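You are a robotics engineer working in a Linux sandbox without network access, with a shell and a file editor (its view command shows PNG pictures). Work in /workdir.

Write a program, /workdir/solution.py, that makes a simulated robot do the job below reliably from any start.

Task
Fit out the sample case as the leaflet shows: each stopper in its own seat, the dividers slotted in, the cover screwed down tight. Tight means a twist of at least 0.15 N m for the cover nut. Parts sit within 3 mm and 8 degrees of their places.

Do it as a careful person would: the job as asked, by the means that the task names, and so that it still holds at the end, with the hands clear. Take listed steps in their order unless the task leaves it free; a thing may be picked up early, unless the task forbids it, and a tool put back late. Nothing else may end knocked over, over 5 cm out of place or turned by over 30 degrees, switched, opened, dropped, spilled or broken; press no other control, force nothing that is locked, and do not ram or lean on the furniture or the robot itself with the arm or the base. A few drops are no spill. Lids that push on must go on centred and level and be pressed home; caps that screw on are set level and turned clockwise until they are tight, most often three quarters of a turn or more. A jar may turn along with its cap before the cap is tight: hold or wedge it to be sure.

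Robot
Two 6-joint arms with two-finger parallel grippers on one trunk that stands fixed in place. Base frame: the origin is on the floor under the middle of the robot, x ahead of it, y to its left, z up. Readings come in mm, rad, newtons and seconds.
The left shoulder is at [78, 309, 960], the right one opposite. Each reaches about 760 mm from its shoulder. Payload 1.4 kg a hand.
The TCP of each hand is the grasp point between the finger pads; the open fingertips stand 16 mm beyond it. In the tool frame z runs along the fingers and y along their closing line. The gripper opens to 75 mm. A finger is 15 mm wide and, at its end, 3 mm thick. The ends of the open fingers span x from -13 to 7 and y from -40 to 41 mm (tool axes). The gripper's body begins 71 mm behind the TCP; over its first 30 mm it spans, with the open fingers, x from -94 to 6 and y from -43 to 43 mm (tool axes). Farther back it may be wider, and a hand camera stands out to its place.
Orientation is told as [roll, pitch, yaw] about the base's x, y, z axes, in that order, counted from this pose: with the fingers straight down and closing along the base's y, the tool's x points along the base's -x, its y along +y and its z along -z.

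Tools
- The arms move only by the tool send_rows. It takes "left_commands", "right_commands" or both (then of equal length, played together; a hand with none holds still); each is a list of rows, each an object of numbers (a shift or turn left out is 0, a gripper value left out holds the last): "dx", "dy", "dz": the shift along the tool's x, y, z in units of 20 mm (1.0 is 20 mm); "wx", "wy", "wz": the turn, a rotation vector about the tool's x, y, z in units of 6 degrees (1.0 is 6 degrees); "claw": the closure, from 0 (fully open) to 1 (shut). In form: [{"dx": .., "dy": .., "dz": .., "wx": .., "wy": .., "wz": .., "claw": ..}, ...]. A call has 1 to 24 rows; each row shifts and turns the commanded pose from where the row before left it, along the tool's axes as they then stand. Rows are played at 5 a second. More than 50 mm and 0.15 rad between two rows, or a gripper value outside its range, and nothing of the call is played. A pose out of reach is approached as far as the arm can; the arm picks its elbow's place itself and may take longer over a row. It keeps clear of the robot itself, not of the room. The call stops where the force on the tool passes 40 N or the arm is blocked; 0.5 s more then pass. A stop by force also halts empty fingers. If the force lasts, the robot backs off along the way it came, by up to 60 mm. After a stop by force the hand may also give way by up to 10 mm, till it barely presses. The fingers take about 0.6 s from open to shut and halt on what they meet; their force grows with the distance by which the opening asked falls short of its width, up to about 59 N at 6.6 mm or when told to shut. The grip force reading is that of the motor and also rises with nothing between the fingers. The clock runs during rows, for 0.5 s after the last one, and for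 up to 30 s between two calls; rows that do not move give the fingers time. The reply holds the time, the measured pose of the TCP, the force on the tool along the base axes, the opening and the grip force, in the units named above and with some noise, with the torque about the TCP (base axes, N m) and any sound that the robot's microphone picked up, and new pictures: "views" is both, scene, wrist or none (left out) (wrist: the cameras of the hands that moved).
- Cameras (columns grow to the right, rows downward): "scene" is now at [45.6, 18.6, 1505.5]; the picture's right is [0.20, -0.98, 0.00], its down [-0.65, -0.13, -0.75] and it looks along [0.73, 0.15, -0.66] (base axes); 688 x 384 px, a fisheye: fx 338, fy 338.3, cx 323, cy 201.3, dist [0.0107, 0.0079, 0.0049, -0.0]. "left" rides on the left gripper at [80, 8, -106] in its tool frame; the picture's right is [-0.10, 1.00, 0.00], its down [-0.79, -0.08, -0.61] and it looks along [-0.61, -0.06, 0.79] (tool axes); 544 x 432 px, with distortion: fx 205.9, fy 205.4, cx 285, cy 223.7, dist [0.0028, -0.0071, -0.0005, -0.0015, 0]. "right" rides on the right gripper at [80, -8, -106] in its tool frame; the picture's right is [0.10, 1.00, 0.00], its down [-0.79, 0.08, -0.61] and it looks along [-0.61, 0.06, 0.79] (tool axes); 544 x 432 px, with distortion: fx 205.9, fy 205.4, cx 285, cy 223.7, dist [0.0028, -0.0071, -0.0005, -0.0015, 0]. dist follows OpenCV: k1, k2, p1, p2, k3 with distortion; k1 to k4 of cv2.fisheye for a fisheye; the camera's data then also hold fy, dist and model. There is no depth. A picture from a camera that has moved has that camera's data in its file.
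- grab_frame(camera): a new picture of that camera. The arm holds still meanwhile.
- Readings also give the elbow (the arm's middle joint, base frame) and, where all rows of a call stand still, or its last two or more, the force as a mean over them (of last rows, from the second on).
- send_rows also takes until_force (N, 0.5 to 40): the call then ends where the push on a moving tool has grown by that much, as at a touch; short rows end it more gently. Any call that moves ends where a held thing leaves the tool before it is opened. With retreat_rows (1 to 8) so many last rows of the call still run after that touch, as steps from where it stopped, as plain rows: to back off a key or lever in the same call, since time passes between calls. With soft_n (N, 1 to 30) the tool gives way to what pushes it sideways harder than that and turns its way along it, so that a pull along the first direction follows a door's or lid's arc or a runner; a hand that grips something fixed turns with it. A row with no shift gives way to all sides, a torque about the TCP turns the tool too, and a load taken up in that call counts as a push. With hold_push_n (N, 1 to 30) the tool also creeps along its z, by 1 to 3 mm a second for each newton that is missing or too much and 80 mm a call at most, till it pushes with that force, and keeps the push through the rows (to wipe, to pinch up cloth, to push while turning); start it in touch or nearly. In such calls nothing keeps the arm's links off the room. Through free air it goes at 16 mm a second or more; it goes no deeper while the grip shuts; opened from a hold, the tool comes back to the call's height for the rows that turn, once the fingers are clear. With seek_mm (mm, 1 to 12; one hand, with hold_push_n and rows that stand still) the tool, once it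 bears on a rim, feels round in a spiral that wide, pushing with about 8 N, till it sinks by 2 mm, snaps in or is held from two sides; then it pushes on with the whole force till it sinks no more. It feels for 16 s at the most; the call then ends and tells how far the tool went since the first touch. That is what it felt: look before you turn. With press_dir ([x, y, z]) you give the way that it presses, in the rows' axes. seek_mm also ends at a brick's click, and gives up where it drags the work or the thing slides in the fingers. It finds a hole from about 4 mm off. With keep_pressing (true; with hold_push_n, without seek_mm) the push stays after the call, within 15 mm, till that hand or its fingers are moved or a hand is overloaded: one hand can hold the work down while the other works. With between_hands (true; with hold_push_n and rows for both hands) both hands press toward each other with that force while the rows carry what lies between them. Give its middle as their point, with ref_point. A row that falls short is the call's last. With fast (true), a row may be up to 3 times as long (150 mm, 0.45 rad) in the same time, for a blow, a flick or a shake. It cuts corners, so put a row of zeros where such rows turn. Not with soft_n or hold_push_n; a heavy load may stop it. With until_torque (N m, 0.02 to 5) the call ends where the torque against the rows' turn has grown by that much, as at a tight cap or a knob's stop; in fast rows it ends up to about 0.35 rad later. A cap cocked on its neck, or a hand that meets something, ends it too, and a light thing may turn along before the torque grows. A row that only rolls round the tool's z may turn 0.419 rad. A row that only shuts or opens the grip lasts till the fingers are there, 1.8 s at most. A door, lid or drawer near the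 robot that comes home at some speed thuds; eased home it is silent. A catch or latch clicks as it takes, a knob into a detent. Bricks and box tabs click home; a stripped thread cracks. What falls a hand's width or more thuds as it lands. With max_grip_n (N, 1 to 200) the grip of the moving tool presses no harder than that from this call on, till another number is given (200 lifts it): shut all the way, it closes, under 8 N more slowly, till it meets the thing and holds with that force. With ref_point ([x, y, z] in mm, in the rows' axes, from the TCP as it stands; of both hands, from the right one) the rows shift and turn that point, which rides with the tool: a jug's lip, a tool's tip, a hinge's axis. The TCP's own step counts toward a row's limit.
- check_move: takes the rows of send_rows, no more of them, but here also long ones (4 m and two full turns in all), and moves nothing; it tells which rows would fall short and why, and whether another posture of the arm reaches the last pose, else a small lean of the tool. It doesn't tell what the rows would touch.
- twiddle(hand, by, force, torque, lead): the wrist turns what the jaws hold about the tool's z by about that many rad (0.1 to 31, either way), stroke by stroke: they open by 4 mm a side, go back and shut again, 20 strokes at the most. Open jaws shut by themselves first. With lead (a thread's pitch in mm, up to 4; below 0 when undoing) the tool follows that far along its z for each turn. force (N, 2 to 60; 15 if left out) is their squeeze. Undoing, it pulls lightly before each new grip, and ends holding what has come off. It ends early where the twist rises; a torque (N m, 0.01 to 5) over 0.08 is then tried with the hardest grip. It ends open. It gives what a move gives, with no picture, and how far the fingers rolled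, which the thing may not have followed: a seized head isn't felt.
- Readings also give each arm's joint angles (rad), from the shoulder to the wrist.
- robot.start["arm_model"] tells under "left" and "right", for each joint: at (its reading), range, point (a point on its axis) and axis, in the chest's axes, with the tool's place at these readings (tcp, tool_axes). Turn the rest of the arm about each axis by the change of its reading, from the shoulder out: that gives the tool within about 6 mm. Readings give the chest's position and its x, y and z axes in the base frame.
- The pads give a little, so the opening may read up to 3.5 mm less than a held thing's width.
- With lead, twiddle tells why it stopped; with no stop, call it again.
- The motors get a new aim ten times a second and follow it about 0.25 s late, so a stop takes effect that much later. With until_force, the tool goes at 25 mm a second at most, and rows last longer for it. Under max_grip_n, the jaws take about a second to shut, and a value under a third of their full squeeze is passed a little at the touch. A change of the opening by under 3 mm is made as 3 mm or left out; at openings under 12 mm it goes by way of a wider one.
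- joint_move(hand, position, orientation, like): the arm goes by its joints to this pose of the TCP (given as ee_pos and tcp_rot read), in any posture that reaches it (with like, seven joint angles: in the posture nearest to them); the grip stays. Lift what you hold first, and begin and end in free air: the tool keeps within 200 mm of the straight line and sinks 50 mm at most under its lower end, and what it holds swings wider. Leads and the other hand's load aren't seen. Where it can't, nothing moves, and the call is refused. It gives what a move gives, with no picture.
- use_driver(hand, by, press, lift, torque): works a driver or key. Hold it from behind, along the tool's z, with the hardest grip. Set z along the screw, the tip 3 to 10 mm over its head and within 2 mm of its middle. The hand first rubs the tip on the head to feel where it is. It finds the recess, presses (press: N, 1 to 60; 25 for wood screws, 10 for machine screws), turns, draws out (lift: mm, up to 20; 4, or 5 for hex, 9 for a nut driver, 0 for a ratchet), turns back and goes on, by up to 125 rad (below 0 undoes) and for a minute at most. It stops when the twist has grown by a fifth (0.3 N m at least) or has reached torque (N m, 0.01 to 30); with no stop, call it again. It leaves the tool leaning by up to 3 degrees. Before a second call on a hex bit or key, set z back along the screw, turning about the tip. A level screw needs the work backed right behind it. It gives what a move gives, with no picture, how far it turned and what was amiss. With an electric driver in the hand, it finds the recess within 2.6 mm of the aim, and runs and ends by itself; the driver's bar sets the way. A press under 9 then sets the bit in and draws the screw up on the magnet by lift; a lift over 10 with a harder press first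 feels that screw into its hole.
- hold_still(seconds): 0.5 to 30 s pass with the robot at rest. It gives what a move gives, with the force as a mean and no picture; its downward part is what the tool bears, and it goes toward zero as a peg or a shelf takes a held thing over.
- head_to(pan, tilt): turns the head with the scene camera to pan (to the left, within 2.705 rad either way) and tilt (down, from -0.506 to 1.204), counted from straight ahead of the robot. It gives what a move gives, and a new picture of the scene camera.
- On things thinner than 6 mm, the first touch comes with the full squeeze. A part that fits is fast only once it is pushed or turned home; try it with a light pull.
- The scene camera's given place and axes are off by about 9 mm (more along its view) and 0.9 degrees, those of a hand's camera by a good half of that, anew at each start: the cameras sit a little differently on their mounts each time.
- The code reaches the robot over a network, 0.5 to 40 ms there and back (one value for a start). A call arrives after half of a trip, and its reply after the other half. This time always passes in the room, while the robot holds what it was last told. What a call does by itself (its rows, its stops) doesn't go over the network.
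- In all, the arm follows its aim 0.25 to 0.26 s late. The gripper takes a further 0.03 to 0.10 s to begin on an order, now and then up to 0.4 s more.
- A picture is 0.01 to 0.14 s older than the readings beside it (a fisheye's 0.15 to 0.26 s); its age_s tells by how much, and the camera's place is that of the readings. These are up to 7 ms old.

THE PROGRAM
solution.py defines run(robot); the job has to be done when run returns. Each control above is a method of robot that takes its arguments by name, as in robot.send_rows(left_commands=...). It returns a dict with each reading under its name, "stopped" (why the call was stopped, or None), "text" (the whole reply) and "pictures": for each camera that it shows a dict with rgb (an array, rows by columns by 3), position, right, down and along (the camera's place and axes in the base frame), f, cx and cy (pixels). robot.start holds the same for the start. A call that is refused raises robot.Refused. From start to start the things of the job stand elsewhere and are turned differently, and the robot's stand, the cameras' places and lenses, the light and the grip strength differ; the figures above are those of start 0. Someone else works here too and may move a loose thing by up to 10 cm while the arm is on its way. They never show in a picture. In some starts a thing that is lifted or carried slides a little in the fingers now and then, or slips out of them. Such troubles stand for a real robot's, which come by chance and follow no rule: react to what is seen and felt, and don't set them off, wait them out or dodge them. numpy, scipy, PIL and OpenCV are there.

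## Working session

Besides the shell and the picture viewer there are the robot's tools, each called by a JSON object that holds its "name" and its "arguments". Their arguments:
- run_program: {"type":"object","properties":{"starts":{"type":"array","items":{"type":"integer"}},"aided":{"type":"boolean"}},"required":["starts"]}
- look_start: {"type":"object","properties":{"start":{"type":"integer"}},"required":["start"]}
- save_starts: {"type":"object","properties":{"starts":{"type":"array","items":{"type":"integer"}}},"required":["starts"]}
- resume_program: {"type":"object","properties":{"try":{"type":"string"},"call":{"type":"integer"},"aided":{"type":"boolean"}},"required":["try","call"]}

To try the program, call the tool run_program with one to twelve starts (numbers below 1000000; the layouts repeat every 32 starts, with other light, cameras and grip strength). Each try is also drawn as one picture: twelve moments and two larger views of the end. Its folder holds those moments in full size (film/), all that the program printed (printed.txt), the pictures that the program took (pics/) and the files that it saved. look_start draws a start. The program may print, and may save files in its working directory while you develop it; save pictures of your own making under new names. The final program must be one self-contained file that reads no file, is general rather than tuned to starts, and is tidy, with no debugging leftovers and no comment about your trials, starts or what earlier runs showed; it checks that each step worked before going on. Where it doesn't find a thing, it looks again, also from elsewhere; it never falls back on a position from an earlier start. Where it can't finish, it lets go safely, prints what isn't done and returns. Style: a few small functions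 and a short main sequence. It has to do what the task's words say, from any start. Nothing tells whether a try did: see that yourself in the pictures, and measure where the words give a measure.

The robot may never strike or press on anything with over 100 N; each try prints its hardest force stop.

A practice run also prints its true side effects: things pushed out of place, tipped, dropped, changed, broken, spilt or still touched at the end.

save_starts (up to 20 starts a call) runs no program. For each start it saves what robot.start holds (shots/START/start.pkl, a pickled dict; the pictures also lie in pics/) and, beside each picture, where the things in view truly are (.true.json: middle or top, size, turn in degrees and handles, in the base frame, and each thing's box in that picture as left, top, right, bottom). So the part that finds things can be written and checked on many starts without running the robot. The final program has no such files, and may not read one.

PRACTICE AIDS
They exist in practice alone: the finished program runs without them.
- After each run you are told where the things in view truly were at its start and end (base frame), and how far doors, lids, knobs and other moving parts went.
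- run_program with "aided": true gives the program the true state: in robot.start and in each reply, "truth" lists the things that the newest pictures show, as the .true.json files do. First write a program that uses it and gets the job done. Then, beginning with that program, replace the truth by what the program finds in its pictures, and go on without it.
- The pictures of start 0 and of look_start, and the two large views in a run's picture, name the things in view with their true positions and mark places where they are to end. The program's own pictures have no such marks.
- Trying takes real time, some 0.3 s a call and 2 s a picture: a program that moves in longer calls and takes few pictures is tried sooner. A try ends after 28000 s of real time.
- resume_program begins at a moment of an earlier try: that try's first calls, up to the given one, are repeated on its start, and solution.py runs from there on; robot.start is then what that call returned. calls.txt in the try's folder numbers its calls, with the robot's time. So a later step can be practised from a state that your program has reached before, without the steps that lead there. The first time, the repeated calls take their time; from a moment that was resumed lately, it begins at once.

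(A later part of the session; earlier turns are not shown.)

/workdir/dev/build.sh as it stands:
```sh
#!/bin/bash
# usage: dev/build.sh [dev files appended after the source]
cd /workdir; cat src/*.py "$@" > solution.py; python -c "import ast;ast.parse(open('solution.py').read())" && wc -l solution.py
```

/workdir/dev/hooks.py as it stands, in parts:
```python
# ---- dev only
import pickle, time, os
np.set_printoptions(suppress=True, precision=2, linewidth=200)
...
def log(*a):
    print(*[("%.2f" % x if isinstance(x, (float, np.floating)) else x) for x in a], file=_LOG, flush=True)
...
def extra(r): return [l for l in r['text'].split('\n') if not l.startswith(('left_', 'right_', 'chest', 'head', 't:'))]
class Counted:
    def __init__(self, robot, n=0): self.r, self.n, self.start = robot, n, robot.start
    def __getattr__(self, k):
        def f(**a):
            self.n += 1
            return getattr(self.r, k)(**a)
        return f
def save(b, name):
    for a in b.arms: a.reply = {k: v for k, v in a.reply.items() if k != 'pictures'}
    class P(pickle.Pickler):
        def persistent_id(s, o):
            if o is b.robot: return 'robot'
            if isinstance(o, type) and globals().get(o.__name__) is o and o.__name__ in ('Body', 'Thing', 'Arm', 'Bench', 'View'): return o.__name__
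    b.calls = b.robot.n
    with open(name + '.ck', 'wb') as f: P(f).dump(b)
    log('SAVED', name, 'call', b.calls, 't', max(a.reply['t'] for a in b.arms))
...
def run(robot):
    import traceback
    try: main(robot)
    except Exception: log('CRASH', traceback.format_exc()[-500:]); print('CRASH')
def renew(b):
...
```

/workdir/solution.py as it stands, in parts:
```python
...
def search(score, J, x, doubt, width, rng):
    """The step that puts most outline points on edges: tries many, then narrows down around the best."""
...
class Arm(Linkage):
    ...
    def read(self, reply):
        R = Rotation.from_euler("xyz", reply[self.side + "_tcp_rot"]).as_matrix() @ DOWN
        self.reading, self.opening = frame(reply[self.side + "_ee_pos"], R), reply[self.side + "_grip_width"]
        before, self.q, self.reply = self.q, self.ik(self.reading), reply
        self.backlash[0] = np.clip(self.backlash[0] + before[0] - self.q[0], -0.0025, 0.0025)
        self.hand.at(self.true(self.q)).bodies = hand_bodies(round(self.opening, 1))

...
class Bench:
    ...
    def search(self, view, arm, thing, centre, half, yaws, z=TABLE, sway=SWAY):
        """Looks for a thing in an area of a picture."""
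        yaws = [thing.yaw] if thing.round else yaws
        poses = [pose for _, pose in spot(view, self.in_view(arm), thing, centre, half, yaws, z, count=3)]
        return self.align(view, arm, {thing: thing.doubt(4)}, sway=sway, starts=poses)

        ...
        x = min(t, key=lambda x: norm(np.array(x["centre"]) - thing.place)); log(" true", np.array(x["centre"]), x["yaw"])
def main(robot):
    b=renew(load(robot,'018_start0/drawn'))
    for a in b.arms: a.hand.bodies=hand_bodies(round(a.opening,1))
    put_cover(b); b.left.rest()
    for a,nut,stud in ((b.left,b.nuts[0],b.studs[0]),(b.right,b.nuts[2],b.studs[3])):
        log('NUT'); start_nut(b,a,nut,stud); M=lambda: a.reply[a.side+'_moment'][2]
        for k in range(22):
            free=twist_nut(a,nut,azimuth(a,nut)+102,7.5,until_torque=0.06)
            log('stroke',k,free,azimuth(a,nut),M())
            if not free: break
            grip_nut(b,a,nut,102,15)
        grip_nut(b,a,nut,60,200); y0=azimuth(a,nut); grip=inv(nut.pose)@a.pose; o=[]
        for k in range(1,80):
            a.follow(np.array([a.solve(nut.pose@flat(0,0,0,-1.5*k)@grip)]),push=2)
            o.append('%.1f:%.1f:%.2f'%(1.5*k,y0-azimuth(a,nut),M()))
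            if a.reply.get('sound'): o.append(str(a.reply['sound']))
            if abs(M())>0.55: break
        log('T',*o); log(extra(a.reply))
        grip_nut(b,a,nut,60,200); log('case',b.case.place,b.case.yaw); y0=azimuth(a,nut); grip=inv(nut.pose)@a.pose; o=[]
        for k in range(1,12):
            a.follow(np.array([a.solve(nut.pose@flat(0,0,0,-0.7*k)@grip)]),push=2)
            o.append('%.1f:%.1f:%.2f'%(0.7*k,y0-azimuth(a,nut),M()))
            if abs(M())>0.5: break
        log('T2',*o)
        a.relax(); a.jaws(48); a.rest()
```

```bash
cd /workdir && cat src/50_bench.py
```

```text
# ---------------------------------------------------------------- knowing where things are

GOOD, FINE = 0.42, 0.62                             # how well an outline has to match, and how well it should
SWAY = spread((0, 0, 1.5), (0.3, 0.3, 0))           # how far a calibrated hand may be off in height and tilt
IN_CLIPS = spread((0.1, 2, 0), (0, 2, 0))           # how a divider sits in its rack


class Bench:
    """The robot, and what it knows of the things on the table."""

    def __init__(self, robot):
        self.robot, self.left, self.right = robot, Arm(robot, "left"), Arm(robot, "right")
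        self.arms = self.left, self.right
        self.table, self.tray, self.cover = make_table(), make_tray(), make_cover()
        self.long_rack = make_rack("long rack", (18, 70), 60, (0,))
        self.short_rack = make_rack("short rack", (72, 55), 45, RACK_PLACES)
        self.stoppers = [t.on(self.tray, t.home) for t in make_stoppers()]
        self.case = make_case(self.stoppers)
        self.long_divider = make_long_divider().on(self.long_rack, flat(0, 0, BOARD), IN_CLIPS)
        self.short_dividers = [make_short_divider().on(self.short_rack, flat(x, 0, BOARD), IN_CLIPS) for x in RACK_PLACES]
        self.studs = [make_stud().on(self.case, flat(x, y, WALL)) for x, y in STUDS]
        self.nuts = [make_nut() for _ in STUDS]
        self.things, self.sights, self.scene_pose = [], [], None

    def group(self, thing):
        return [t for t in self.things if t.rides(thing)]

    def in_view(self, arm):
        return self.things + [self.left.hand, self.right.hand] if arm else self.things

    def other(self, arm):
        return self.left if arm is self.right else self.right

    def held(self, arm):
        return next((t for t in self.things if t.base is arm.hand), None)

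    def holder(self, thing):
        return next((arm for arm in self.arms if thing.base is arm.hand), None)

    def scene(self):
        for arm in self.arms:
            arm.rest(440 if self.held(arm) else 300)
        return View(self.robot.grab_frame(camera="scene")["pictures"]["scene"], self.scene_pose)

    def align(self, view, arm, loose, wanted=None, sway=SWAY, starts=(None,), widths=(1, 3), good=GOOD):
        """Fits the loose things to the picture, from several starts and ever more widely until it matches well.
        Keeps the best fit, if it is good enough."""
        things = self.in_view(arm)
        wanted = wanted or [t for t in self.things if any(map(t.rides, loose))]
        state = lambda: (view.pose, [(t.local, t.seen, t.match) for t in things])

        def restore(camera, rest):
            view.pose = camera
            for thing, own in zip(things, rest):
                thing.local, thing.seen, thing.match = own

        before = state()
        best, kept = good, None
        for start, width in product(starts, widths):
            restore(*before)
            if start is not None:
                next(iter(loose)).at(start)
            match = fit(view, things, {t: s * width for t, s in loose.items()}, wanted, arm and arm.hand, sway)
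            show(view, things, wanted, match)  # DEV
            if match > best:
                best, kept = match, state()
            if match > FINE:
                break
        if best < 0.6: restore(*before); dump(self, view, arm, loose, wanted, sway)  # DEV
        restore(*kept or before)
        if arm:
            arm.drift = arm.pose @ inv(arm.true(arm.q)) @ arm.drift
        return bool(kept)

    def search(self, view, arm, thing, centre, half, yaws, z=TABLE, sway=SWAY, good=GOOD):
        """Looks for a thing in an area of a picture."""
        found = spot(view, self.in_view(arm), thing, centre, half, [thing.yaw] if thing.round else yaws, z, count=3)
        log("  spot", thing.name, np.array([gain for gain, _ in found]))  # DEV
        return self.align(view, arm, {thing: thing.doubt(4)}, sway=sway, starts=[pose for _, pose in found], good=good)

    def views(self, place, scene=None):
        """Pictures of a place, with the arm that took them: from the head, and from above by the free hands."""
        yield scene or self.scene(), None
        for arm in sorted(self.arms, key=lambda arm: norm(place[:2] - arm.base[:2])):
            pose = arm.raised(arm.over(np.array([place[0] - 45, place[1], TABLE + 170]), 10), 0)
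            if not self.held(arm) and arm.room(pose) > 0:
                arm.jaws(10)
                arm.travel(pose)
                yield arm.view(), arm
                arm.rest()

    def find(self, thing, centre, half, yaws, scene=None):
        """Looks for a thing on the table, from one place after another."""
        for view, arm in self.views(np.array(centre), scene):
            if self.search(view, arm, thing, centre, half, yaws, sway=SWAY * bool(arm)):
                return
        raise Trouble(f"the {thing.name} isn't to be seen")

    def find_stopper(self, stopper, scene):
        """Looks for a stopper where it was, in the case, on the tray and on the table."""
        last, yaws = stopper.place, range(-90, 90, 15)
        areas = [(self.case, self.case.place + FLOOR * UP, (60, 140)), (self.tray, self.tray.place + BOARD * UP, (70, 120)),
                 (None, np.array([*last[:2], TABLE]), 200)]
        for view, arm in self.views(last, scene):
            if arm:
                self.align(view, arm, {}, self.group(self.case) + self.group(self.tray), spread(3, 0.5), good=0.3)
            if arm and self.align(view, arm, {stopper: stopper.doubt(2)}, sway=np.zeros(6), good=FINE):
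                return
            finds = [(*spot(view, self.in_view(arm), stopper, centre, half, yaws, centre[2])[0], base) for base, centre, half in areas]
            gain, pose, base = max(finds, key=lambda find: find[0])
            log("  stopper", np.array([f[0] for f in finds]), pose[:3, 3])  # DEV
            if arm and self.align(view, arm, {stopper: stopper.doubt(4)}, sway=np.zeros(6), starts=[pose], good=0.55):
                stopper.on(base)
                return
            if not arm and gain > 0.25:
                last[:2] = pose[:2, 3]
        raise Trouble(f"the {stopper.name} isn't to be seen")

    def look_again(self, *things):
        """Finds things anew, which may have been moved or dropped."""
        scene = self.scene()
        for thing in things:
            if thing in self.stoppers and not self.holder(thing):
                self.find_stopper(thing, scene)
            elif not thing.base:
                self.find(thing, thing.place, 130, thing.yaw + np.arange(-45, 46, 5), scene)
            log("  again", thing.name, thing.place, thing.yaw)  # DEV

    def observe_held(self, arm, thing, view=None):
        """Corrects a thing's place in the fingers, where it can slide and tip between the pads."""
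        across = np.abs(thing.local[1, :3])
        slip = spread(1.2 - across, 0.3 + across * min(60 / np.abs(thing.corners).max(), 2))
        slip[5] *= not thing.round
        return self.align(view or arm.view(), arm, {thing: slip}, sway=np.zeros(6), good=0.3)

    def observe_across(self, helper, plate):
        """Corrects a held divider's place within its own plane, as the other hand sees it against the case."""
        view = helper.view()
        self.align(view, helper, {}, self.group(self.case), spread(2, 0.4), good=0.3)
        return self.align(view, helper, {plate: spread((0, 1.5, 1.5), (1.2, 0, 0))}, sway=np.zeros(6), good=0.3)

    def observe(self, arm, thing, mm=2.0, view=None, good=GOOD):
        """Corrects a thing's place, as this arm sees it now. Tells by how much."""
        view, before, whole = view or arm.view(), thing.place.copy(), thing.base or thing
        loose = {whole: whole.doubt(mm)} | {t: t.play for t in self.group(whole) if t.play is not None}
        seen = self.align(view, arm, loose, good=good) \
            or self.search(view, arm, whole, whole.place, 40, whole.yaw + np.arange(-12, 13, 4), whole.place[2])
        if seen and thing not in loose:
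            seen = self.align(view, arm, {thing: thing.doubt(1)}, sway=np.zeros(6), good=good)
        if not seen:
            raise Trouble(f"the {thing.name} isn't where it was")
        return norm(thing.place - before)

    def ease(self, arm, T, opening, beside):
        """How much room a hand pose leaves the joints, and the fingers among the other things."""
        room = min(arm.room(T), arm.room(moved(T, 30 * UP)))
        if room < 0.03:
            return room - 99
        points = put(T, hand_points(opening))
        return min(20 * room, 7) + min(min(t.gap(points) for t in self.things if t is not beside), 5)

    def roomiest(self, arm, poses, opening, beside):
        return max(poses, key=lambda T: self.ease(arm, T, opening, beside))

    def calibrate(self):
        """Looks at the case from many sides to learn where the hands and their cameras truly are."""
        self.sights = []
        for arm in self.arms:
            arm.jaws(40)
            eyes = []
            for x, y, z, lean, roll in POSTS:
                arm.travel(arm.over(self.case.place + [x, -y * arm.sign, z], lean, roll))
                view, case = arm.view(), self.case.pose
                sway = spread((0, 0, 8), (2, 2, 0)) / (1 + len(eyes)) ** 0.5
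                if self.search(view, arm, self.case, self.case.place, 50, self.case.yaw + np.arange(-9, 10, 3), sway=sway):
                    sight, held = inv(self.case.pose) @ view.pose, arm.pose
                    fit(view, self.in_view(arm), {arm.hand: spread(6 / (1 + len(eyes)), 0.4)})
                    if arm.hand.match > GOOD:
                        eye = inv(arm.pose) @ view.pose
                        eyes.append(np.r_[eye[:3, 3], angle(eye)])
                        arm.eye = twist(np.median(eyes, 0))
                    self.sights.append((arm, arm.q + arm.backlash, sight))
                    self.case.at(case)
                    scatter = self.adjust()
            if len(eyes) < 3 or scatter > 2:
                raise Trouble(f"the {arm.side} hand's camera doesn't see the case and the fingers steadily")
            log(arm.side, "eyes", len(eyes), np.std(eyes, 0) * [1, 1, 1, 57, 57, 57])  # DEV
            arm.rest()

    def adjust(self):
        """Sets the joint offsets and the case's place so that they explain all sights of the case. Tells how well."""
        start = self.case.pose

        def misses(x):
            self.case.at(start @ flat(20 * x[0], 20 * x[1], 0, 3 * x[2]))
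            for arm, own in zip(self.arms, x[3:].reshape(2, 12)):
                arm.offsets, arm.tip, arm.drift = own[:6] * 0.025, twist(own[6:] * spread(1.5, 0.4)), np.eye(4)
            errors = [inv(arm.true(q - arm.backlash)) @ self.case.pose @ sight @ inv(arm.eye) for arm, q, sight in self.sights]
            errors = np.array([np.r_[E[:3, 3], 250 * angle(E)] for E in errors]).ravel()
            return np.r_[errors / (1 + (errors / 4) ** 2) ** 0.25, x]

        left = misses(least_squares(misses, np.zeros(27), ftol=1e-4).x)[:-27]
        if len(self.sights) % 8 == 0: log("  adjust", left.reshape(-1, 6).std(0), left.std(), self.case.place, self.case.yaw)  # DEV
        return left.std()

    def survey(self):
        """Finds the case, calibrates all three cameras on it, and then finds the rest."""
        self.things, self.scene_pose = [self.table, self.case, *self.studs], None
        self.robot.head_to(pan=0, tilt=0.9)
        self.find(self.case, (585, 0), 160, range(-30, 31, 3))
        self.calibrate()
        view, case = self.scene(), self.case.pose
        if not self.search(view, None, self.case, self.case.place, 50, self.case.yaw + np.arange(-6, 7, 3), sway=np.zeros(6)):
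            raise Trouble("the case isn't to be seen")
        view.pose = case @ inv(self.case.pose) @ view.pose
        self.case.at(case)
        self.align(view, None, {}, [self.case], spread(8, (0.7, 0.7, 1)))
        self.scene_pose = view.pose
        for things, *area in [([self.tray, *self.stoppers], (505, -345), 140, range(-40, 41, 4)),
                              ([self.short_rack, *self.short_dividers], (715, -310), 140, range(-60, 61, 6)),
                              ([self.long_rack, self.long_divider], (725, -20), (120, 180), range(-30, 31, 3)),
                              ([self.cover], (625, 315), 150, range(50, 131, 5)),
                              *(([nut], (470, 0), (110, 240), [0]) for nut in self.nuts)]:
            self.things += things
            self.find(things[0], *area, view)
        self.nuts.sort(key=lambda nut: -nut.place[1])
        self.case.home = self.case.pose


POSTS = [(-60, 130, 170, 20, 0), (-20, 90, 125, 28, 0), (-30, 120, 120, 14, 95), (-40, 50, 115, 22, -95),
         (-140, 60, 120, 0, 0), (-120, 130, 115, 0, -60), (-10, 0, 115, 38, 30), (-110, -50, 120, 20, -30)]
```

```bash
cd /workdir && head -c 29000 src/60_steps.py
```

```text
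# ---------------------------------------------------------------- taking, carrying and setting down

TIPS = np.array([[0, -12, 12.0], [0, 12, 12]])


def upright(thing):
    return flat(*thing.place, thing.yaw)


def take(bench, arm, thing, grip, force, spare=14):
    """Grips a thing; the grip is the hand's pose in the thing's frame."""
    goal = lambda: upright(thing) @ grip
    arm.jaws(thing.width + spare)
    for _ in range(4):
        arm.travel(arm.lifted(goal(), 35))
        if bench.observe(arm, thing, 3) < 10:
            break
    arm.glide(arm.lifted(goal(), 8))
    for _ in range(3):
        if bench.observe(arm, thing) > 8:
            raise Trouble(f"the {thing.name} is being moved")
        if arm.landing(goal(), TIPS, [1])[1] < 1.5 and abs(arm.height(goal(), TIPS)) < 1.6:
            break
        arm.poise(goal(), TIPS, 1.0, tilt=2)
    arm.jaws(0, force)
    arm.relax()
    log(" gripped", arm.opening, (inv(goal()) @ arm.pose)[:3, 3])  # DEV
    if not max(thing.width - 4.5, 2) < arm.opening < thing.width + 2:
        raise Trouble(f"the fingers didn't get the {thing.name}")
    if thing.play is not None:      # the pads set a divider upright and square
        pivot, across = frame(arm.pose[:3, 3]), arm.pose[:3, 1] * np.sign(arm.pose[:3, 1] @ thing.pose[:3, 0])
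        thing.at(pivot @ frame(R=turn(np.cross(thing.pose[:3, 0], across))) @ inv(pivot) @ thing.pose)
    thing.at(moved(thing.pose, -(inv(arm.pose) @ thing.pose)[1, 3] * arm.pose[:3, 1]))
    if thing.play is None:
        bench.align(arm.view(), arm, {thing: thing.doubt(1)}, sway=np.zeros(6))
    thing.on(arm.hand)


def let_go(arm, thing, base, spare=12):
    arm.relax()
    arm.jaws(thing.width + spare)
    thing.on(base)


def round_grips(arm, thing, height, leans):
    """Grips from all sides for a thing that is round about z, with the fingertips at that height."""
    toward = heading(thing.place - arm.base)
    return [tips_at(thing.place + height * UP, toward + side, lean)
            for side in (0, 20, -20, 40, -40, 60, -60, 80, -80) for lean in leans]


def bare_table(bench, view, area):
    return (likeness(view, bench.things, area)[..., 0] > 0.45) & (view.colours(bench.things, area) == 0)


def bare_place(bench, arm, view):
    """A bare place at the arm's side of the table, where it reaches straight down."""
    area = grid((450, -420 * arm.sign), (120, 200), 4, TABLE)
    room = 4 * cv2.distanceTransform(np.pad(np.uint8(bare_table(bench, view, area)), 1), cv2.DIST_L2, 5)[1:-1, 1:-1]
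    worth = np.minimum(room, 50) - 0.3 * np.maximum(norm(area - arm.base, axis=2) - 500, 0) - 0.01 * np.abs(area[..., 1])
    log(" bare", room.ravel()[worth.argmax()], area.reshape(-1, 3)[worth.argmax()])  # DEV
    return area.reshape(-1, 3)[worth.argmax()]


def set_down(bench, arm, place):
    thing = bench.held(arm)
    goal = bench.roomiest(arm, [flat(*place, yaw) @ inv(thing.local) for yaw in range(0, 360, 10)], thing.width + 17, thing)
    arm.travel(moved(goal, 12 * UP))
    arm.lower(goal, TIPS, 3)
    let_go(arm, thing, None)
    thing.at(flat(*thing.place[:2], TABLE, thing.yaw))


def carry(bench, arm, thing, *poses, **options):
    """Moves a held thing through poses in the case."""
    arm.glide(*(bench.case.pose @ T @ inv(thing.local) for T in poses), **options)


def bring(bench, arm, thing, pose, clear=CLEAR):
    """Brings a held thing to a pose over the case, and looks at the case from there."""
    for _ in range(3):
        arm.travel(bench.case.pose @ pose @ inv(thing.local), clear)
        if bench.observe(arm, bench.case, 3, good=0.3) < 15:
            return


def heights(thing, marks):
    """How high above the case's floor the marks on a thing are."""
    return put(thing.pose, marks)[:, 2] - TABLE - FLOOR


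def aim(bench, arm, thing, goal, marks, within, look=True, helper=None):
    """Poises a held thing over a pose in the case, so that lowering lands its marks there."""
    for first in (True, False, False, False):
        view = arm.view()
        seen = bench.observe_held(arm, thing, view)
        if look:
            bench.observe(arm, bench.case, 1, view, good=0.3)
        if helper and (first or not seen):
            seen |= bench.observe_across(helper, thing)
        if not seen:
            raise Slipped(f"the {thing.name} has slid in the fingers")
        hand, points = bench.case.pose @ goal @ inv(thing.local), put(thing.local, marks)
        if arm.landing(hand, points, [1])[1] < within and 2 < arm.height(hand, points) < 9:
            break
        arm.poise(hand, points, 0.7 * within, 6)
    return hand, points


def enter(bench, arm, thing, seat, marks, depth, within, rest=0.0, look=True):
    """Lowers a held thing straight into its seat, down to the height where it is to be let go."""
    for shift in 2 * within * np.array([(0, 0), (0, 1), (0, -1), (1, 0), (-1, 0), (1, 1), (-1, -1), (1, -1), (-1, 1)]):
        carry(bench, arm, thing, moved(seat, (*shift, depth + 10)))
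        height = arm.lower(*aim(bench, arm, thing, moved(seat, (*shift, depth)), marks, within, look), 6)
        log(" entered", height)  # DEV
        if height < -1:
            carry(bench, arm, thing, moved(seat, (rest - 2) * UP), step=5)
            log(" seated", (inv(bench.case.pose @ seat) @ thing.pose)[:3, 3])  # DEV
            if thing.place[2] - TABLE - seat[2, 3] < rest + min(2.5, depth / 2):
                return
    raise Trouble(f"the {thing.name} doesn't go into its place")


def tipped(toe, height, ahead, tip, aside=0.0):
    """A shift up and toward the toe, with a tip about the toe that raises the heel, and a swing of the heel (mm)."""
    way, length = toe / norm(toe), 2 * norm(toe)
    return frame(toe + height * UP + ahead * way, turn((tip * np.cross(UP, way) + aside * UP) / length)) @ frame(-toe)


# ---------------------------------------------------------------- bringing the case within reach, and back

def take_nut(bench, arm, nut):
    if not bench.holder(nut):
        take(bench, arm, nut, inv(nut.pose) @ bench.roomiest(arm, round_grips(arm, nut, 3, range(0, 45, 4)), 42, nut), 15, 17)


def park_nut(bench, nut):
    """Sets a nut aside, at the side of the arm that is to screw it on."""
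    arm = bench.arms[bench.nuts.index(nut) // 2]
    place = bare_place(bench, arm, bench.scene())
    take_nut(bench, arm, nut)
    set_down(bench, arm, place)


def shove_case(bench, goal, touch):
    """Slides the case with both fingertips on its front wall; touch is their x in the case's frame."""
    arm, case = bench.right, bench.case
    hook, off = tips_at((touch, 0, 20), 0, 30), 14 * np.sign(touch + 73)
    arm.jaws(75)
    for _ in range(3):
        arm.travel(case.pose @ moved(hook, (off, 0, 50)))
        if bench.observe(arm, case, 3, good=0.3) < 10:
            break
    arm.glide(case.pose @ moved(hook, (off, 0, 0)))
    target = goal
    for _ in range(3):
        arm.glide(target @ hook, step=8)
        pushed = arm.pose @ inv(hook)
        case.at(flat(*pushed[:2, 3], TABLE, heading(pushed[:3, 0])))
        bench.observe(arm, case, 5, good=0.3)
        log("case", case.place, case.yaw, arm.reply["right_contact_force"])  # DEV
        if abs(case.place[0] - goal[0, 3]) < 6:
            break
        target = moved(target, (goal[0, 3] - case.place[0], 0, 0))
    arm.glide(case.pose @ moved(hook, (off, 0, 0)), case.pose @ moved(hook, (off, 0, 60)))
    if abs(case.place[0] - goal[0, 3]) > 15:
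        raise Trouble("the case doesn't slide")


def draw_case(bench):
    """Draws the case to where both hands reach its studs straight down, between the tray and the cover."""
    area = grid((400, 0), (120, 160), 4, TABLE)
    edge = area[(bare_table(bench, bench.scene(), area).mean(1) > 0.5).argmax(), 0, 0]
    right, left = (put(t.pose, t.corners)[:, 1] for t in (bench.tray, bench.cover))
    log("edge", edge, right.max(), left.min())  # DEV
    bench.working_place = flat(np.clip(edge + 50, 432, 446), np.clip((right.max() + left.min()) / 2, -8, 8), TABLE)
    shove_case(bench, bench.working_place, -49.5)


def return_case(bench):
    bench.left.rest()
    shove_case(bench, moved(bench.case.home, (-22, 0, 0)), -90)
    bench.right.rest()


# ---------------------------------------------------------------- the stoppers

def take_stopper(bench, stopper):
    """Takes a stopper by a grip that leaves room both where it is and at its seat."""
    sides = range(-80, 81, 20) if stopper.round else [0, 180]
    stopper.at(stopper.pose @ flat(0, 0, 0, -stopper.yaw * stopper.round))
    options = []
    for arm, lean in product(bench.arms, range(4, 37, 4)):
        grips = [tips_at((0, 0, stopper.hold), side, lean) for side in sides]
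        pick, place = (np.array([bench.ease(arm, T @ G, stopper.width + spare, stopper) for G in grips]) - 0.01 * np.abs(sides)
                       for T, spare in ((stopper.pose, 14), (bench.case.pose @ stopper.seat, 8)))
        options.append((pick.max() + place.max() - 0.12 * lean, arm, grips[pick.argmax()]))
    worth, arm, grip = max(options, key=lambda option: option[0])
    log(stopper.name, arm.side, worth, grip[:3, 2], arm.reply["t"])  # DEV
    bench.other(arm).rest()
    take(bench, arm, stopper, grip, 10)


def edge_into_ring(bench, arm, stopper, seat):
    """Sets the stopper's edge into the ring, draws it against the ring's wall and lays it level."""
    radius = stopper.corners[:, 0].max()
    toes, tip = [put(flat(0, 0, 0, yaw), (radius, 0, 0)) for yaw in range(0, 360, 30)], 0.32 * radius
    hand = lambda toe: bench.case.pose @ seat @ tipped(toe, 0, 0, tip) @ inv(stopper.local)
    toe = max(toes, key=lambda toe: bench.ease(arm, hand(toe), stopper.width, stopper) + 0.05 * (hand(toe) @ arm.eye)[2, 3])
    for _ in range(4):
        carry(bench, arm, stopper, seat @ tipped(toe, RING + 10, -2.5, tip))
        arm.lower(*aim(bench, arm, stopper, seat @ tipped(toe, RING, -2.5, tip), [toe], 1.0), 4)
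        carry(bench, arm, stopper, seat @ tipped(toe, 0, 3, tip), step=1.5, push=1)
        log(" drawn", (inv(bench.case.pose @ seat) @ stopper.pose)[:3, 3], heights(stopper, [toe]))  # DEV
        for aside in (0, 3, -3):
            carry(bench, arm, stopper, seat @ frame(np.cross(UP, toe) * aside / radius) @ tipped(toe, -2, 2, 0), step=5, push=1)
            log(" level", (inv(bench.case.pose @ seat) @ stopper.pose)[:3, 3])  # DEV
            if heights(stopper, [(0, 0, 0)])[0] < 1.5:
                return arm.press(3, stopper.place)
    raise Trouble(f"the {stopper.name} doesn't go into its ring")


def in_seat(bench, arm, stopper):
    """Looks from above whether the stopper sits in its seat."""
    arm.travel(arm.over(put(bench.case.pose, stopper.seat[:3, 3]) + [15, 0, 85], 5), TABLE + 85)
    view = arm.view()
    bench.observe(arm, bench.case, view=view, good=0.3)
    stopper.on(bench.case, stopper.seat)
    seen = bench.align(view, arm, {stopper: stopper.doubt(1.5)}, sway=np.zeros(6))
    log(" placed", seen, stopper.match, (inv(stopper.seat) @ stopper.local)[:3, 3])  # DEV
    return seen and norm((inv(stopper.seat) @ stopper.local)[:3, 3]) < (1.6 if stopper.round else 3)


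def put_stopper(bench, stopper):
    if not bench.holder(stopper):
        take_stopper(bench, stopper)
    arm = bench.holder(stopper)
    seats = [stopper.seat @ flat(0, 0, 0, yaw) for yaw in range(0, 360, 10 if stopper.round else 180)]
    hand = lambda seat: bench.case.pose @ seat @ inv(stopper.local)
    seat = max(seats, key=lambda T: bench.ease(arm, hand(T), stopper.width + 8, stopper) - 0.01 * abs(heading(-hand(T)[:3, 0])))
    bring(bench, arm, stopper, moved(seat, 45 * UP))
    if stopper.round:
        edge_into_ring(bench, arm, stopper, seat)
    else:
        enter(bench, arm, stopper, seat, [(x, 0, 0) for x in (-20, 20)], BOX, 0.8, max(BOX - stopper.hold, 0))
    let_go(arm, stopper, bench.case, 8)
    arm.glide(moved(arm.pose, 25 * UP), step=5)
    if not in_seat(bench, arm, stopper):
        raise Trouble(f"the {stopper.name} isn't in its seat")


# ---------------------------------------------------------------- the dividers
# A divider can only be gripped squarely if its plane passes near the shoulder, so its rack is turned for that.
# Its heel is the end at the hand, its toe the other one.

def face(arm, plate):
    """Makes the divider's nearer end its heel. Tells which way along its x leads away from the arm."""
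    plate.local = plate.local @ flat(0, 0, 0, 180 * (put(inv(plate.pose), arm.base)[1] > 0))
    return -np.sign(put(inv(plate.pose), arm.base)[0])


def square_grip(arm, plate, pose, margin=0.2):
    """A grip near the heel of a divider in that pose, or None. Its clips let it tilt a little toward the arm."""
    away = -np.sign(put(inv(pose), arm.base)[0])
    grips = (frame(R=turn((0, -away * tilt, 0))) @ tips_at((0, -plate.hold, 24), 90, lean)
             for tilt in (0, 0.06) for lean in range(30, 45, 2))
    return next((G for G in grips if arm.room(pose @ G) > margin), None)


def astride(bench, arm, plate, grip, opening):
    """Lowers the open fingers to both sides of a divider."""
    arm.jaws(opening)
    arm.travel(arm.lifted(upright(plate) @ grip, 28))
    if bench.observe(arm, plate, good=0.3) > 25:
        raise Trouble(f"the {plate.name} is being moved")
    arm.poise(upright(plate) @ grip, TIPS, 2, 22, tilt=3)
    arm.lower(upright(plate) @ grip, TIPS)


def swung(pose, yaw):
    """The long rack, or its divider, turned about the point that stays when its heel is moved."""
    return pose @ flat(0, 40, 0, yaw) @ flat(0, -40, 0)


def plan_hook(bench, arm, plate):
    """How to draw the long divider within reach with one pad behind its top edge: cost, grip, opening and shift."""
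    away, pose = face(arm, plate), upright(plate)
    swing = next((yaw for yaw in range(50) if square_grip(arm, plate, swung(pose, -away * yaw)) is not None), 50)
    shift = put(swung(pose, -away * min(swing + 3, 20)), (0, -130, 0)) - put(pose, (0, -130, 0))
    wedge = lambda slant, lean, _: np.degrees(np.arctan(np.tan(np.radians(lean)) * np.sin(np.radians(slant))))
    others = [t for t in bench.things if t is not plate]
    for (slant, lean, roll), opening in product(sorted(product(range(15, 80, 5), range(36, 61, 3), range(15, 76, 15)),
                                                       key=lambda way: max(wedge(*way), 30) + 0.1 * way[2]), (30, 42)):
        grip = tool((5 * away, -130, 37), 90 - away * slant, lean, away * roll) \
            @ frame((-5.5, away * opening / 2, 12 / np.cos(np.radians(lean)) - 16))
        if arm.room(pose @ grip) > 0.06:
            points = put(pose @ grip, hand_points(opening))
            if min(t.gap(np.vstack([points, points + shift])) for t in others) > 7 \
                    and plate.gap(points) > 0 and plate.gap(points + 6 * away * pose[:3, 0]) > 1:
                return wedge(slant, lean, roll) + 2 * swing, grip, opening, shift - 5 * away * pose[:3, 0]
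    return np.inf, None, 0, None


def draw_long_rack(bench, arm):
    """Draws one end of the long divider toward the robot, until a hand can take it."""
    plate = bench.long_divider
    for _ in range(6):
        away = face(arm, plate)
        arm.jaws(75)
        arm.travel(arm.over(put(plate.pose, (-60 * away, -60, 85)), 25))
        bench.observe(arm, plate, 6)
        plate.base.home = plate.base.pose if plate.base.home is None else plate.base.home
        log(" rack", plate.base.place, plate.base.yaw, plate.local[:3, 3], np.degrees(angle(plate.local)))  # DEV
        if square_grip(arm, plate, upright(plate)) is not None:
            return
        cost, grip, opening, shift = plan_hook(bench, arm, plate)
        if grip is None:
            break
        log("hook", arm.side, cost, grip[:3, 2], opening, shift)  # DEV
        astride(bench, arm, plate, grip, opening)
        arm.glide(moved(arm.pose, shift), step=3, push=0.5)
        rack = inv(upright(plate)) @ plate.base.pose
        plate.base.at(swung(upright(plate), -away * np.degrees((norm(shift) - 5) / 170)) @ rack)
        arm.glide(arm.lifted(arm.pose, 35), step=6)
    raise Trouble("the long divider stays out of reach")


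def turn_back(bench, rack):
    """Pushes on a clip of an empty rack until the rack is turned about as it was."""
    arm, home = min(bench.arms, key=lambda arm: norm(put(rack.pose, rack.clips) - arm.base, axis=1).min()), rack.home
    bench.other(arm).rest()
    tips = lambda clip, way, mm: arm.over(put(rack.pose, clip + mm * way + 11 * UP), 30, 70, ahead=16)
    for _ in range(5):
        off = heading((inv(rack.pose) @ home)[:3, 0])
        log(" off home", off, rack.place - home[:3, 3])  # DEV
        if abs(off) < 20:
            return
        lever = lambda clip, way: np.sign(off) * np.cross(clip, way)[2]
        pushes = [push for push in product(rack.clips, np.vstack([np.eye(3)[:2], -np.eye(3)[:2]])) if lever(*push) > 50]
        clip, way = min(pushes, key=lambda push: norm(put(rack.pose, push[0]) - arm.base) + push[0] @ push[1])
        swing, behind = min(abs(off) - 11, 15), (rack.corners[:, :2] ** 2).sum(1).max() / lever(clip, way)
        arm.jaws(10)
        arm.travel(arm.lifted(tips(clip, way, -28), 25))
        bench.observe(arm, rack, 3, good=0.3)
        arm.poise(tips(clip, way, -28), TIPS, 3, 15, tilt=4)
        arm.lower(tips(clip, way, -28), TIPS)
        back, goal = arm.lifted(tips(clip, way, -24), 45), tips(clip, way, np.radians(swing) * (behind + lever(clip, way)) - 13)
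        arm.glide(goal, step=4)
        pivot = frame(np.sign(off) * behind * np.cross(UP, way))
        rack.at(rack.pose @ pivot @ flat(0, 0, 0, np.sign(off) * swing) @ inv(pivot))
        arm.glide(back)
        bench.observe(arm, rack, 6, good=0.3)
    raise Trouble(f"the {rack.name} stays turned")


def drag_rack(bench, arm, plate, goal):
    """Slides the short rack toward a pose, by one of its dividers. The jaws first turn it square to them."""
    rack, away = plate.base, face(arm, plate)
    forks = ((tips_at((0, -plate.hold, 25), 90 - away * slant, lean), slant) for slant in range(0, 60, 2) for lean in (34, 40, 46))
    grip, slant = next((G, slant) for G, slant in forks if arm.room(upright(plate) @ G) > 0.08 or slant == 58)
    log("fork", slant, rack.place, rack.yaw)  # DEV
    astride(bench, arm, plate, moved(grip, (6 * away * np.sin(np.radians(slant)), 0, 0)),
            20 * np.tan(np.radians(slant)) + 18 / np.cos(np.radians(slant)))
    pivot = frame(put(plate.pose, (0, -plate.hold, 0)))
    arm.jaws(0, 30)
    rack.at(pivot @ flat(0, 0, 0, -away * slant) @ inv(pivot) @ rack.pose)
    bench.observe(arm, plate, 5, good=0.3)
    log(" turned", rack.place, rack.yaw, arm.opening, np.degrees(angle(plate.local)))  # DEV
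    hold = inv(rack.pose) @ arm.pose
    way = [rack.pose] + list(takewhile(lambda T: arm.room(T @ hold) > 0.05, (between(rack.pose, goal, k / 20) for k in range(1, 21))))
    arm.glide(way[-1] @ hold, step=5)
    rack.at(way[-1])
    arm.relax()
    arm.jaws(20)
    arm.glide(arm.lifted(arm.pose, 30))
    bench.observe(arm, plate, 4, good=0.3)
    log(" dragged", len(way), rack.place, rack.yaw, goal[:3, 3], heading(goal[:3, 0]))  # DEV


def handy_place(bench, arm, rack, plates):
    """The nearest pose of the rack, clear of the other things, in which all its dividers are within reach."""
    away, others = face(arm, plates[0]), [t for t in bench.things[1:] if not t.rides(rack)]
    outline = grid((0, 0), (72, 72), 8, 4).reshape(-1, 3)
    moves = sorted(product(range(0, 80, 4), range(-50, 1, 10), range(-30, 31, 10)), key=lambda m: m[0] + 0.6 * np.hypot(*m[1:]))
    for swing, x, y in moves:
        pose = moved(rack.pose @ flat(0, 0, 0, -away * swing), (x, y, 0))
        if all(square_grip(arm, p, moved(pose, (10, 0, 0)) @ p.local) is not None for p in plates[::-1]) \
                and min(t.gap(put(pose, outline)) for t in others) > 2:
            return pose
    raise Trouble("there is no room to turn the short rack")


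def slot_in(bench, arm, plate, seat, helper):
    """Sets the divider's toe into its slot, pushes it to the slot's back and sweeps the heel into the other slot."""
    toe, heel = ends = np.array([[0, plate.half, 0], [0, -plate.half, 0]])
    depth = WALL - FLOOR
    pose = lambda sunk, ahead, tip: seat @ tipped(toe, depth - sunk, ahead, tip)
    sunk = lambda: depth - heights(plate, ends)
    ahead = lambda: put(inv(bench.case.pose @ seat), plate.place)[1]
    state = lambda tag: log(" " + tag, *(put(inv(bench.case.pose @ seat) @ plate.pose, ends) - ends - depth * UP).round(1))  # DEV

    def sweep(goal, pivot, done, push=0.0):
        for aside in (0, 4, -4, 7, -7, 0):
            if done():
                return True
            carry(bench, arm, plate, goal @ tipped(pivot, 0, 0, 0, aside), step=2.5, push=push)
            state("s")  # DEV
        return done()

    def seen_sunk():
        bench.observe(arm, bench.case, good=0.3)
        bench.observe_across(helper, plate)
        state("SEEN"); log(" ", bench.case.place[:2].round(1))  # DEV
        return sunk().min()

    for _ in range(8):
        log("try", arm.reply["t"])  # DEV
        carry(bench, arm, plate, pose(-9, -1.5, 10))
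        arm.lower(*aim(bench, arm, plate, pose(0.5, -1.5, 10), ends, 1.0, helper=helper), 4.5)
        state("low")  # DEV
        if sweep(pose(6, -4, 10), heel, lambda: sunk()[0] > 3) \
                and (log(" A") or sweep(pose(5, 3, 10), heel, lambda: ahead() > -0.7)) \
                and (log(" B") or sweep(pose(8, 3, 6), toe, lambda: sunk()[1] > 3.5, 1.2)) and seen_sunk() > 2.5:
            carry(bench, arm, plate, pose(14, 0, 0), pose(depth + 2, 0, 0), step=4)
            if seen_sunk() > depth - 4:
                return
    raise Trouble(f"the {plate.name} doesn't go into its slots")


def level(bench, arm, plate):
    """Presses the lower edge of a divider that has tipped in the fingers on the table, or on the empty tray."""
    ground = bench.case.pose @ flat(128, 0, 0, 90 - 90 * arm.sign) if plate is bench.long_divider \
        else flat(*bench.tray.place + BOARD * UP, -90)
    plate.local = inv(plate.grip)
    arm.travel(ground @ frame((0, 40, 120)) @ plate.grip, HIGH_UP)
    arm.glide(ground @ frame((0, 0, 4)) @ plate.grip, step=6)
    arm.press(6, put(plate.pose, (0, -plate.hold, 0)))
    plate.at(flat(*plate.place[:2], ground[2, 3], plate.yaw))
    arm.glide(moved(arm.pose, 30 * UP))
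    log(" levelled", bench.observe_held(arm, plate))  # DEV


def put_divider(bench, arm, plate, seat):
    helper = bench.other(arm)
    if not bench.holder(plate):
        plate.grip = square_grip(arm, plate, upright(plate), 0.15)
        if plate.grip is None:
            raise Trouble(f"the {plate.name} is out of reach")
        log(plate.name, arm.side, plate.grip[:3, 2], arm.reply["t"])  # DEV
        take(bench, arm, plate, plate.grip, 200)
        arm.glide(arm.lifted(arm.pose, 20), step=4)
    away = -np.sign(put(inv(bench.case.pose @ seat), helper.base)[0])
    arm.travel(arm.raised(bench.case.pose @ seat @ inv(plate.local), HIGH_UP), HIGH_UP)
    if not bench.observe_held(arm, plate):
        level(bench, arm, plate)
    helper.jaws(75)
    helper.travel(bench.case.pose @ seat @ tool(((0.85 * plate.half - 240) * away, plate.half / 2 - 40, 92), 90 - 78 * away, 28))
    bring(bench, arm, plate, moved(seat, 60 * UP))
    slot_in(bench, arm, plate, seat, helper)
    let_go(arm, plate, bench.case, 8)
    plate.local = seat
    arm.glide(moved(arm.pose, 25 * UP), step=5)


def put_long_divider(bench, plate):
    arm = bench.holder(plate)
    if not arm:
        arm = min(bench.arms, key=lambda arm: plan_hook(bench, arm, plate)[0])
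        bench.other(arm).rest()
        draw_long_rack(bench, arm)
    put_divider(bench, arm, plate, flat(0, 0, FLOOR, 90 - 90 * arm.sign))


def put_short_divider(bench, plate):
    """The farthest one is taken first, and the rack is slid back by the last one."""
    arm, rack = bench.right, bench.short_rack
    if not bench.holder(plate):
        plates = [p for p in bench.short_dividers if p.base is rack]
        for each in plates:
            face(arm, each)
        rack.home = rack.pose if rack.home is None else rack.home
        if len(plates) == 1:
            drag_rack(bench, arm, plate, rack.home)
        for _ in range(3):
            if square_grip(arm, plate, upright(plate), 0.15) is None:
                drag_rack(bench, arm, plates[0], handy_place(bench, arm, rack, plates))
    put_divider(bench, arm, plate, flat(0, SLOTS[::-1][bench.short_dividers.index(plate)], FLOOR, -90))


# ---------------------------------------------------------------- the cover and its nuts

def put_cover(bench, cover):
    """The cover hides the case from the hand that holds it, so the case is sighted beforehand."""
    arm, case = bench.left, bench.case
    bench.right.rest()
    if bench.holder(cover):
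        set_down(bench, arm, put(case.pose, (150, 300, 0)))
    grips = [tips_at((0, 0, 7), -90, lean) for lean in range(10, 46, 3)]
    grip = max(grips, key=lambda G: min(arm.room(moved(T @ G, 40 * UP)) for T in (cover.pose, case.pose @ cover.seat)))
    arm.jaws(40)
    arm.travel(moved(case.pose @ cover.seat @ grip, 20 * UP))
    bench.observe(arm, case, 3)
    bench.observe(arm, case, 1)
    drift = arm.drift
    log("cover", grip[:3, 2], arm.reply["t"])  # DEV
    take(bench, arm, cover, grip, 45, 24)
    arm.travel(moved(case.pose @ cover.seat @ inv(cover.local), 45 * UP))
    arm.drift = drift
    enter(bench, arm, cover, cover.seat, [(x, y, 0) for x, y in STUDS], STUD_TOP - WALL, 1.2, look=False)
    arm.glide(bench.working_place @ inv(case.pose) @ arm.pose, step=4, push=2)
    case.at(upright(cover) @ inv(cover.seat) @ frame((TABLE + WALL - cover.place[2]) * UP))
    let_go(arm, cover, case)
    cover.bodies, cover.local = make_cover("haze").bodies, cover.seat
    arm.travel(arm.over(case.place + [-60, 60, 110], 15))
    view = arm.view()
    bench.align(view, arm, {case: case.doubt(3)}, [case, *bench.studs], good=0.3)
    bench.align(view, arm, {cover: spread((1, 1, 3), 0.5)}, sway=np.zeros(6), good=0.3)
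    log(" cover on", cover.match, cover.local[:3, 3], case.place, case.yaw)  # DEV
    if norm((cover.local - cover.seat)[:3, 3]) > 6:
        raise Trouble("the cover doesn't lie on the case")
    cover.local = cover.seat


def azimuth(arm, nut):
    """How far the upright hand is turned, counted from the line between the shoulder and the nut."""
    return (heading(-arm.pose[:3, 0]) - heading(nut.place - arm.base) + 180) % 360 - 180


def set_nut_on(bench, arm, nut, stud):
    take_nut(bench, arm, nut)
    yaw = heading(stud.place - arm.base) - heading(-arm.pose[:3, 0]) + nut.yaw - bench.case.yaw
    seat = flat(*stud.local[:2, 3], STUD_TOP - 4, yaw)
    bring(bench, arm, nut, moved(seat, 30 * UP))
    enter(bench, arm, nut, seat, [(0, 0, 0)], 4, 0.7)
    nut.on(stud, flat(0, 0, STUD_TOP - WALL - 4.5))


def twist_nut(arm, nut, degrees, step, torque):
    """Turns the gripped nut clockwise. Tells whether it went all the way without that much torque."""
    grip, turns = inv(nut.pose) @ arm.pose, np.linspace(0, -degrees, int(degrees / step) + 2)[1:]
    start, free = azimuth(arm, nut), False
    with suppress(Trouble):
        arm.follow(np.array([arm.solve(nut.pose @ flat(0, 0, 0, yaw) @ grip) for yaw in turns]), push=2, until_torque=torque)
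        free = True
    nut.local[2, 3] = max(nut.local[2, 3] - PITCH * (start - azimuth(arm, nut)) / 360, SHEET)
    log(" t%.0f:%.2f" % (start - azimuth(arm, nut), arm.reply[arm.side + "_moment"][2]), "" if free else "stop")  # DEV
    return free


def grip_nut(bench, arm, nut, side, force):
    """Opens, swings back over the nut, and grips it anew."""
    hand = lambda side, height: tips_at(nut.place + height * UP, heading(nut.place - arm.base) + side, 0)
    arm.relax()
    arm.jaws(48)
    if norm(arm.pose[:3, 3] - nut.place) > 50:
        arm.travel(hand(0, 25))
    sides = np.linspace(azimuth(arm, nut), side, int(abs(side - azimuth(arm, nut)) / 7.9) + 2)
    arm.follow(np.array([arm.solve(hand(s, 12)) for s in sides] + [arm.solve(hand(side, height)) for height in (8, 4)]))
    if not bench.align(arm.view(), arm, {bench.case: on_table(2, 0)}, [nut], np.zeros(6)):
        raise Trouble("the nut isn't on its stud")
    arm.poise(hand(side, 3.5), TIPS, 2.2, tilt=2)
    arm.jaws(0, force)
    arm.relax()
    if abs(arm.opening - nut.width + 1) > 3:
        raise Trouble("the fingers didn't get the nut")


def tighten(bench, arm, nut, friction):
    """Turns a snug nut on by small steps. Tells whether the twist has risen well above what is asked for."""
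    grip_nut(bench, arm, nut, 50, 200)
    for degrees in (13, 3, 3, 3, 3, 3, 4, 4, 4, 4):
        if not twist_nut(arm, nut, degrees, 2, 0.3) or arm.reply[arm.side + "_moment"][2] - friction > TIGHT + 0.09:
            return True
    return arm.reply[arm.side + "_moment"][2] - friction > TIGHT + 0.03


def screw_nut(bench, nut):
    """Runs a nut down its stud
```

```bash
cd /workdir && tail -c +29001 src/60_steps.py
```

```text
 with a light grip, stroke by stroke, and tightens it with a hard one."""
    arm, stud = bench.arms[bench.nuts.index(nut) // 2], bench.studs[bench.nuts.index(nut)]
    bench.other(arm).rest()
    log("nut", arm.side, arm.reply["t"])  # DEV
    if nut.base is stud:
        grip_nut(bench, arm, nut, 102, 15)
    else:
        set_nut_on(bench, arm, nut, stud)
    frictions = [0.06]
    for _ in range(20):
        if twist_nut(arm, nut, azimuth(arm, nut) + 102, 7.9, 0.06):
            frictions.append(arm.reply[arm.side + "_moment"][2])
        elif tighten(bench, arm, nut, np.median(frictions)):
            let_go(arm, nut, stud, 22)
            nut.local[2, 3] = SHEET
            return arm.glide(moved(arm.pose, 30 * UP))
        grip_nut(bench, arm, nut, 102, 15)
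    raise Trouble("the nut doesn't get tight")


# ---------------------------------------------------------------- the job

def free_hands(bench):
    """Opens the hands that hold nothing, and notes what has fallen out of them."""
    for arm in bench.arms:
        arm.read(bench.robot.hold_still(seconds=0.5))
        thing = bench.held(arm)
        if thing and arm.opening < thing.width / 2:
            print(f"The {thing.name} has fallen out of the fingers.")
            thing.on(None).at(flat(*thing.place[:2], TABLE, thing.yaw))
        if not bench.held(arm):
            arm.jaws(arm.opening + 12)


def insist(bench, step, *things):
    """Does a step; after trouble it finds the things anew and starts the step again."""
    for tries_left in range(4, -1, -1):
        try:
            if tries_left < 4:
                free_hands(bench)
                if step is not Bench.survey:
                    bench.look_again(bench.case, *{t.base for t in things} & {bench.tray, bench.long_rack, bench.short_rack}, *things)
            return step(bench, *things)
        except (Trouble, bench.robot.Refused) as why:
            print(f"Trouble: {why}.")
            log("TROUBLE", why, max(arm.reply["t"] for arm in bench.arms)); trouble(bench)  # DEV
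            if not tries_left:
                raise


def leave_safely(bench):
    with suppress(Trouble, bench.robot.Refused):
        free_hands(bench)
        for arm in filter(bench.held, bench.arms):
            set_down(bench, arm, bare_place(bench, arm, bench.scene()))
        for arm in bench.arms:
            arm.rest()


def plan(bench):
    """The steps, each with its name and what it handles."""
    yield from (("a nut set aside", park_nut, nut) for nut in bench.nuts)
    yield "the case drawn near", draw_case
    yield from ((f"the {stopper.name} seated", put_stopper, stopper) for stopper in bench.stoppers)
    yield "the long divider slotted in", put_long_divider, bench.long_divider
    yield "the long rack turned back", turn_back, bench.long_rack
    yield from (("a short divider slotted in", put_short_divider, plate) for plate in bench.short_dividers[::-1])
    yield "the short rack turned back", turn_back, bench.short_rack
    yield "the cover laid on", put_cover, bench.cover
    yield from (("a nut screwed tight", screw_nut, nut) for nut in bench.nuts)
    yield "the case pushed back", return_case


def run(robot):
    bench = Bench(robot)
    steps = list(plan(bench))
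    try:
        insist(bench, Bench.survey)
        steps = list(plan(bench))
        while steps:
            insist(bench, *steps[0][1:])
            steps.pop(0)
        print("The case is fitted out and its cover is screwed down.")
    except (Trouble, robot.Refused):
        leave_safely(bench)
        print("Not done:", "; ".join(name for name, *_ in steps))
```

```bash
cd /workdir && cat dev/lg.sh && cat dev/m.py && python - <<'E'
import re
s=open('dev/hooks.py').read()
s=s.replace('''class Counted:
    def __init__(self, robot, n=0): self.r, self.n, self.start = robot, n, robot.start
    def __getattr__(self, k):
        def f(**a):
            self.n += 1
            return getattr(self.r, k)(**a)
        return f''','''TRUTH = {}
class Counted:
    def __init__(self, robot, n=0): self.r, self.n, self.start, self.Refused, self.t = robot, n, robot.start, robot.Refused, 0
    def __getattr__(self, k):
        def f(**a):
            self.n += 1
            r = getattr(self.r, k)(**a)
            self.t = r.get("t", self.t)
            if r.get("truth"): TRUTH["last"] = r["truth"]
            for l in r["text"].split("\\n"):
                if re.search("sound|thud|click|crack|left the|leaves", l, re.I): log("  HEARD", self.t, l[:150])
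            return r
        return f
def trouble(b):
    r = b.robot.grab_frame(camera="scene")
    _N[0] += 1; cv2.imwrite("f%03d.jpg" % _N[0], r["pictures"]["scene"]["rgb"][:, :, ::-1]); log("  [%03d] trouble scene" % _N[0])
    for a in b.arms:
        r = b.robot.grab_frame(camera=a.side)
        _N[0] += 1; cv2.imwrite("f%03d.jpg" % _N[0], r["pictures"][a.side]["rgb"][::-1, ::-1, ::-1]); log("  [%03d] trouble" % _N[0], a.side, a.opening)
    try: save(b, "tr%03d" % _N[0])
    except Exception as e: log("no save", e)
_run, _insist = run, insist
def insist(b, step, *things):
    log("STEP", step.__name__, *[t.name for t in things], b.robot.t, "call", b.robot.n, "real", int(time.time() - _T0))
    return _insist(b, step, *things)''')
s=s.replace("import pickle, time, os","import pickle, time, os, re\n_T0 = time.time()")
s=s.replace("traceback.format_exc()[-500:]","traceback.format_exc()[-900:]")
s=s.replace("    for a in b.arms: a.reply = {k: v for k, v in a.reply.items() if k != 'pictures'}","    for a in b.arms: a.reply = {k: v for k, v in a.reply.items() if k != 'pictures'}")
open('dev/hooks.py','w').write(s)
open('dev/full.py','w').write('''def main(robot):
    robot = Counted(robot)
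    _run(robot)
    log("END", robot.t, "real", int(time.time() - _T0))
''')
E
dev/build.sh dev/hooks.py dev/full.py; python -m pyflakes solution.py 2>&1 | head; cat runs/038*/printed.txt | head -5; grep -m3 -i "microphone\|sound\|heard" -r runs/036*/calls.txt | cut -c1-200
```

```text
#!/bin/bash
# compact log view: dev/lg.sh RUN [first] [count]; poise runs are shown as count + last state
python - "$@" <<'P'
import sys,glob,re
a=sys.argv[1:]; L=open(glob.glob('/workdir/runs/'+a[0]+'*')[0]+'/log.txt').read().split('\n'); out=['']; n=0
for i,l in enumerate(L):
    if 'nudge' in l or re.match(r' *m \d',l) or not l.strip(): continue
    l=re.sub(r' +',' ',l).replace('[ ','[').replace(' ]',']')
    if l.startswith(' poise'):
        n+=1; last=l[7:]; continue
    if n: out[-1]+=' P%d(%s)'%(n,last); n=0
    m=re.match(r' \[(\d+)\] fit (.*) ([\d.]+) n=',l)
    if m: out[-1]+=(' %d:%s%s'%(int(m[1]),m[2].replace(' ','')[:4],m[3][1:])) if float(m[3])<float(__import__("os").environ.get("Q",0.55)) else ""
    elif l.startswith(' '): out[-1]+=' |'+l
    else: out.append(l)
f=int(a[1]) if len(a)>1 else 0; c=int(a[2]) if len(a)>2 else 90
for l in out[f:][:c]: print(l[:int(__import__("os").environ.get("W",700))])
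P
import sys,cv2,numpy as np
# m.py run cols scale [x0,y0,x1,y1] n n n...
run,cols,sc=sys.argv[1],int(sys.argv[2]),float(sys.argv[3]); a=sys.argv[4:]; box=None
import glob
run=glob.glob('/workdir/runs/'+run+'*')[0]
if ',' in a[0]: box=[int(x) for x in a[0].split(',')]; a=a[1:]
ims=[]
for n in a:
    im=cv2.imread(f'{run}/f{int(n):03d}.jpg')
    if box: im=im[box[1]:box[3],box[0]:box[2]]
    im=cv2.resize(im,None,fx=sc,fy=sc,interpolation=cv2.INTER_AREA if sc<1 else cv2.INTER_CUBIC); cv2.putText(im,n,(3,14),0,0.5,(0,255,255),1); ims.append(im)
H=max(i.shape[0] for i in ims);W=max(i.shape[1] for i in ims)
ims=[cv2.copyMakeBorder(i,0,H-i.shape[0],0,W-i.shape[1],0) for i in ims]
while len(ims)%cols: ims.append(ims[0]*0)
cv2.imwrite('/workdir/tmp/a.png',np.vstack([np.hstack(ims[i:i+cols]) for i in range(0,len(ims),cols)]))
1750 solution.py
python3.13: No module named pyflakes
```

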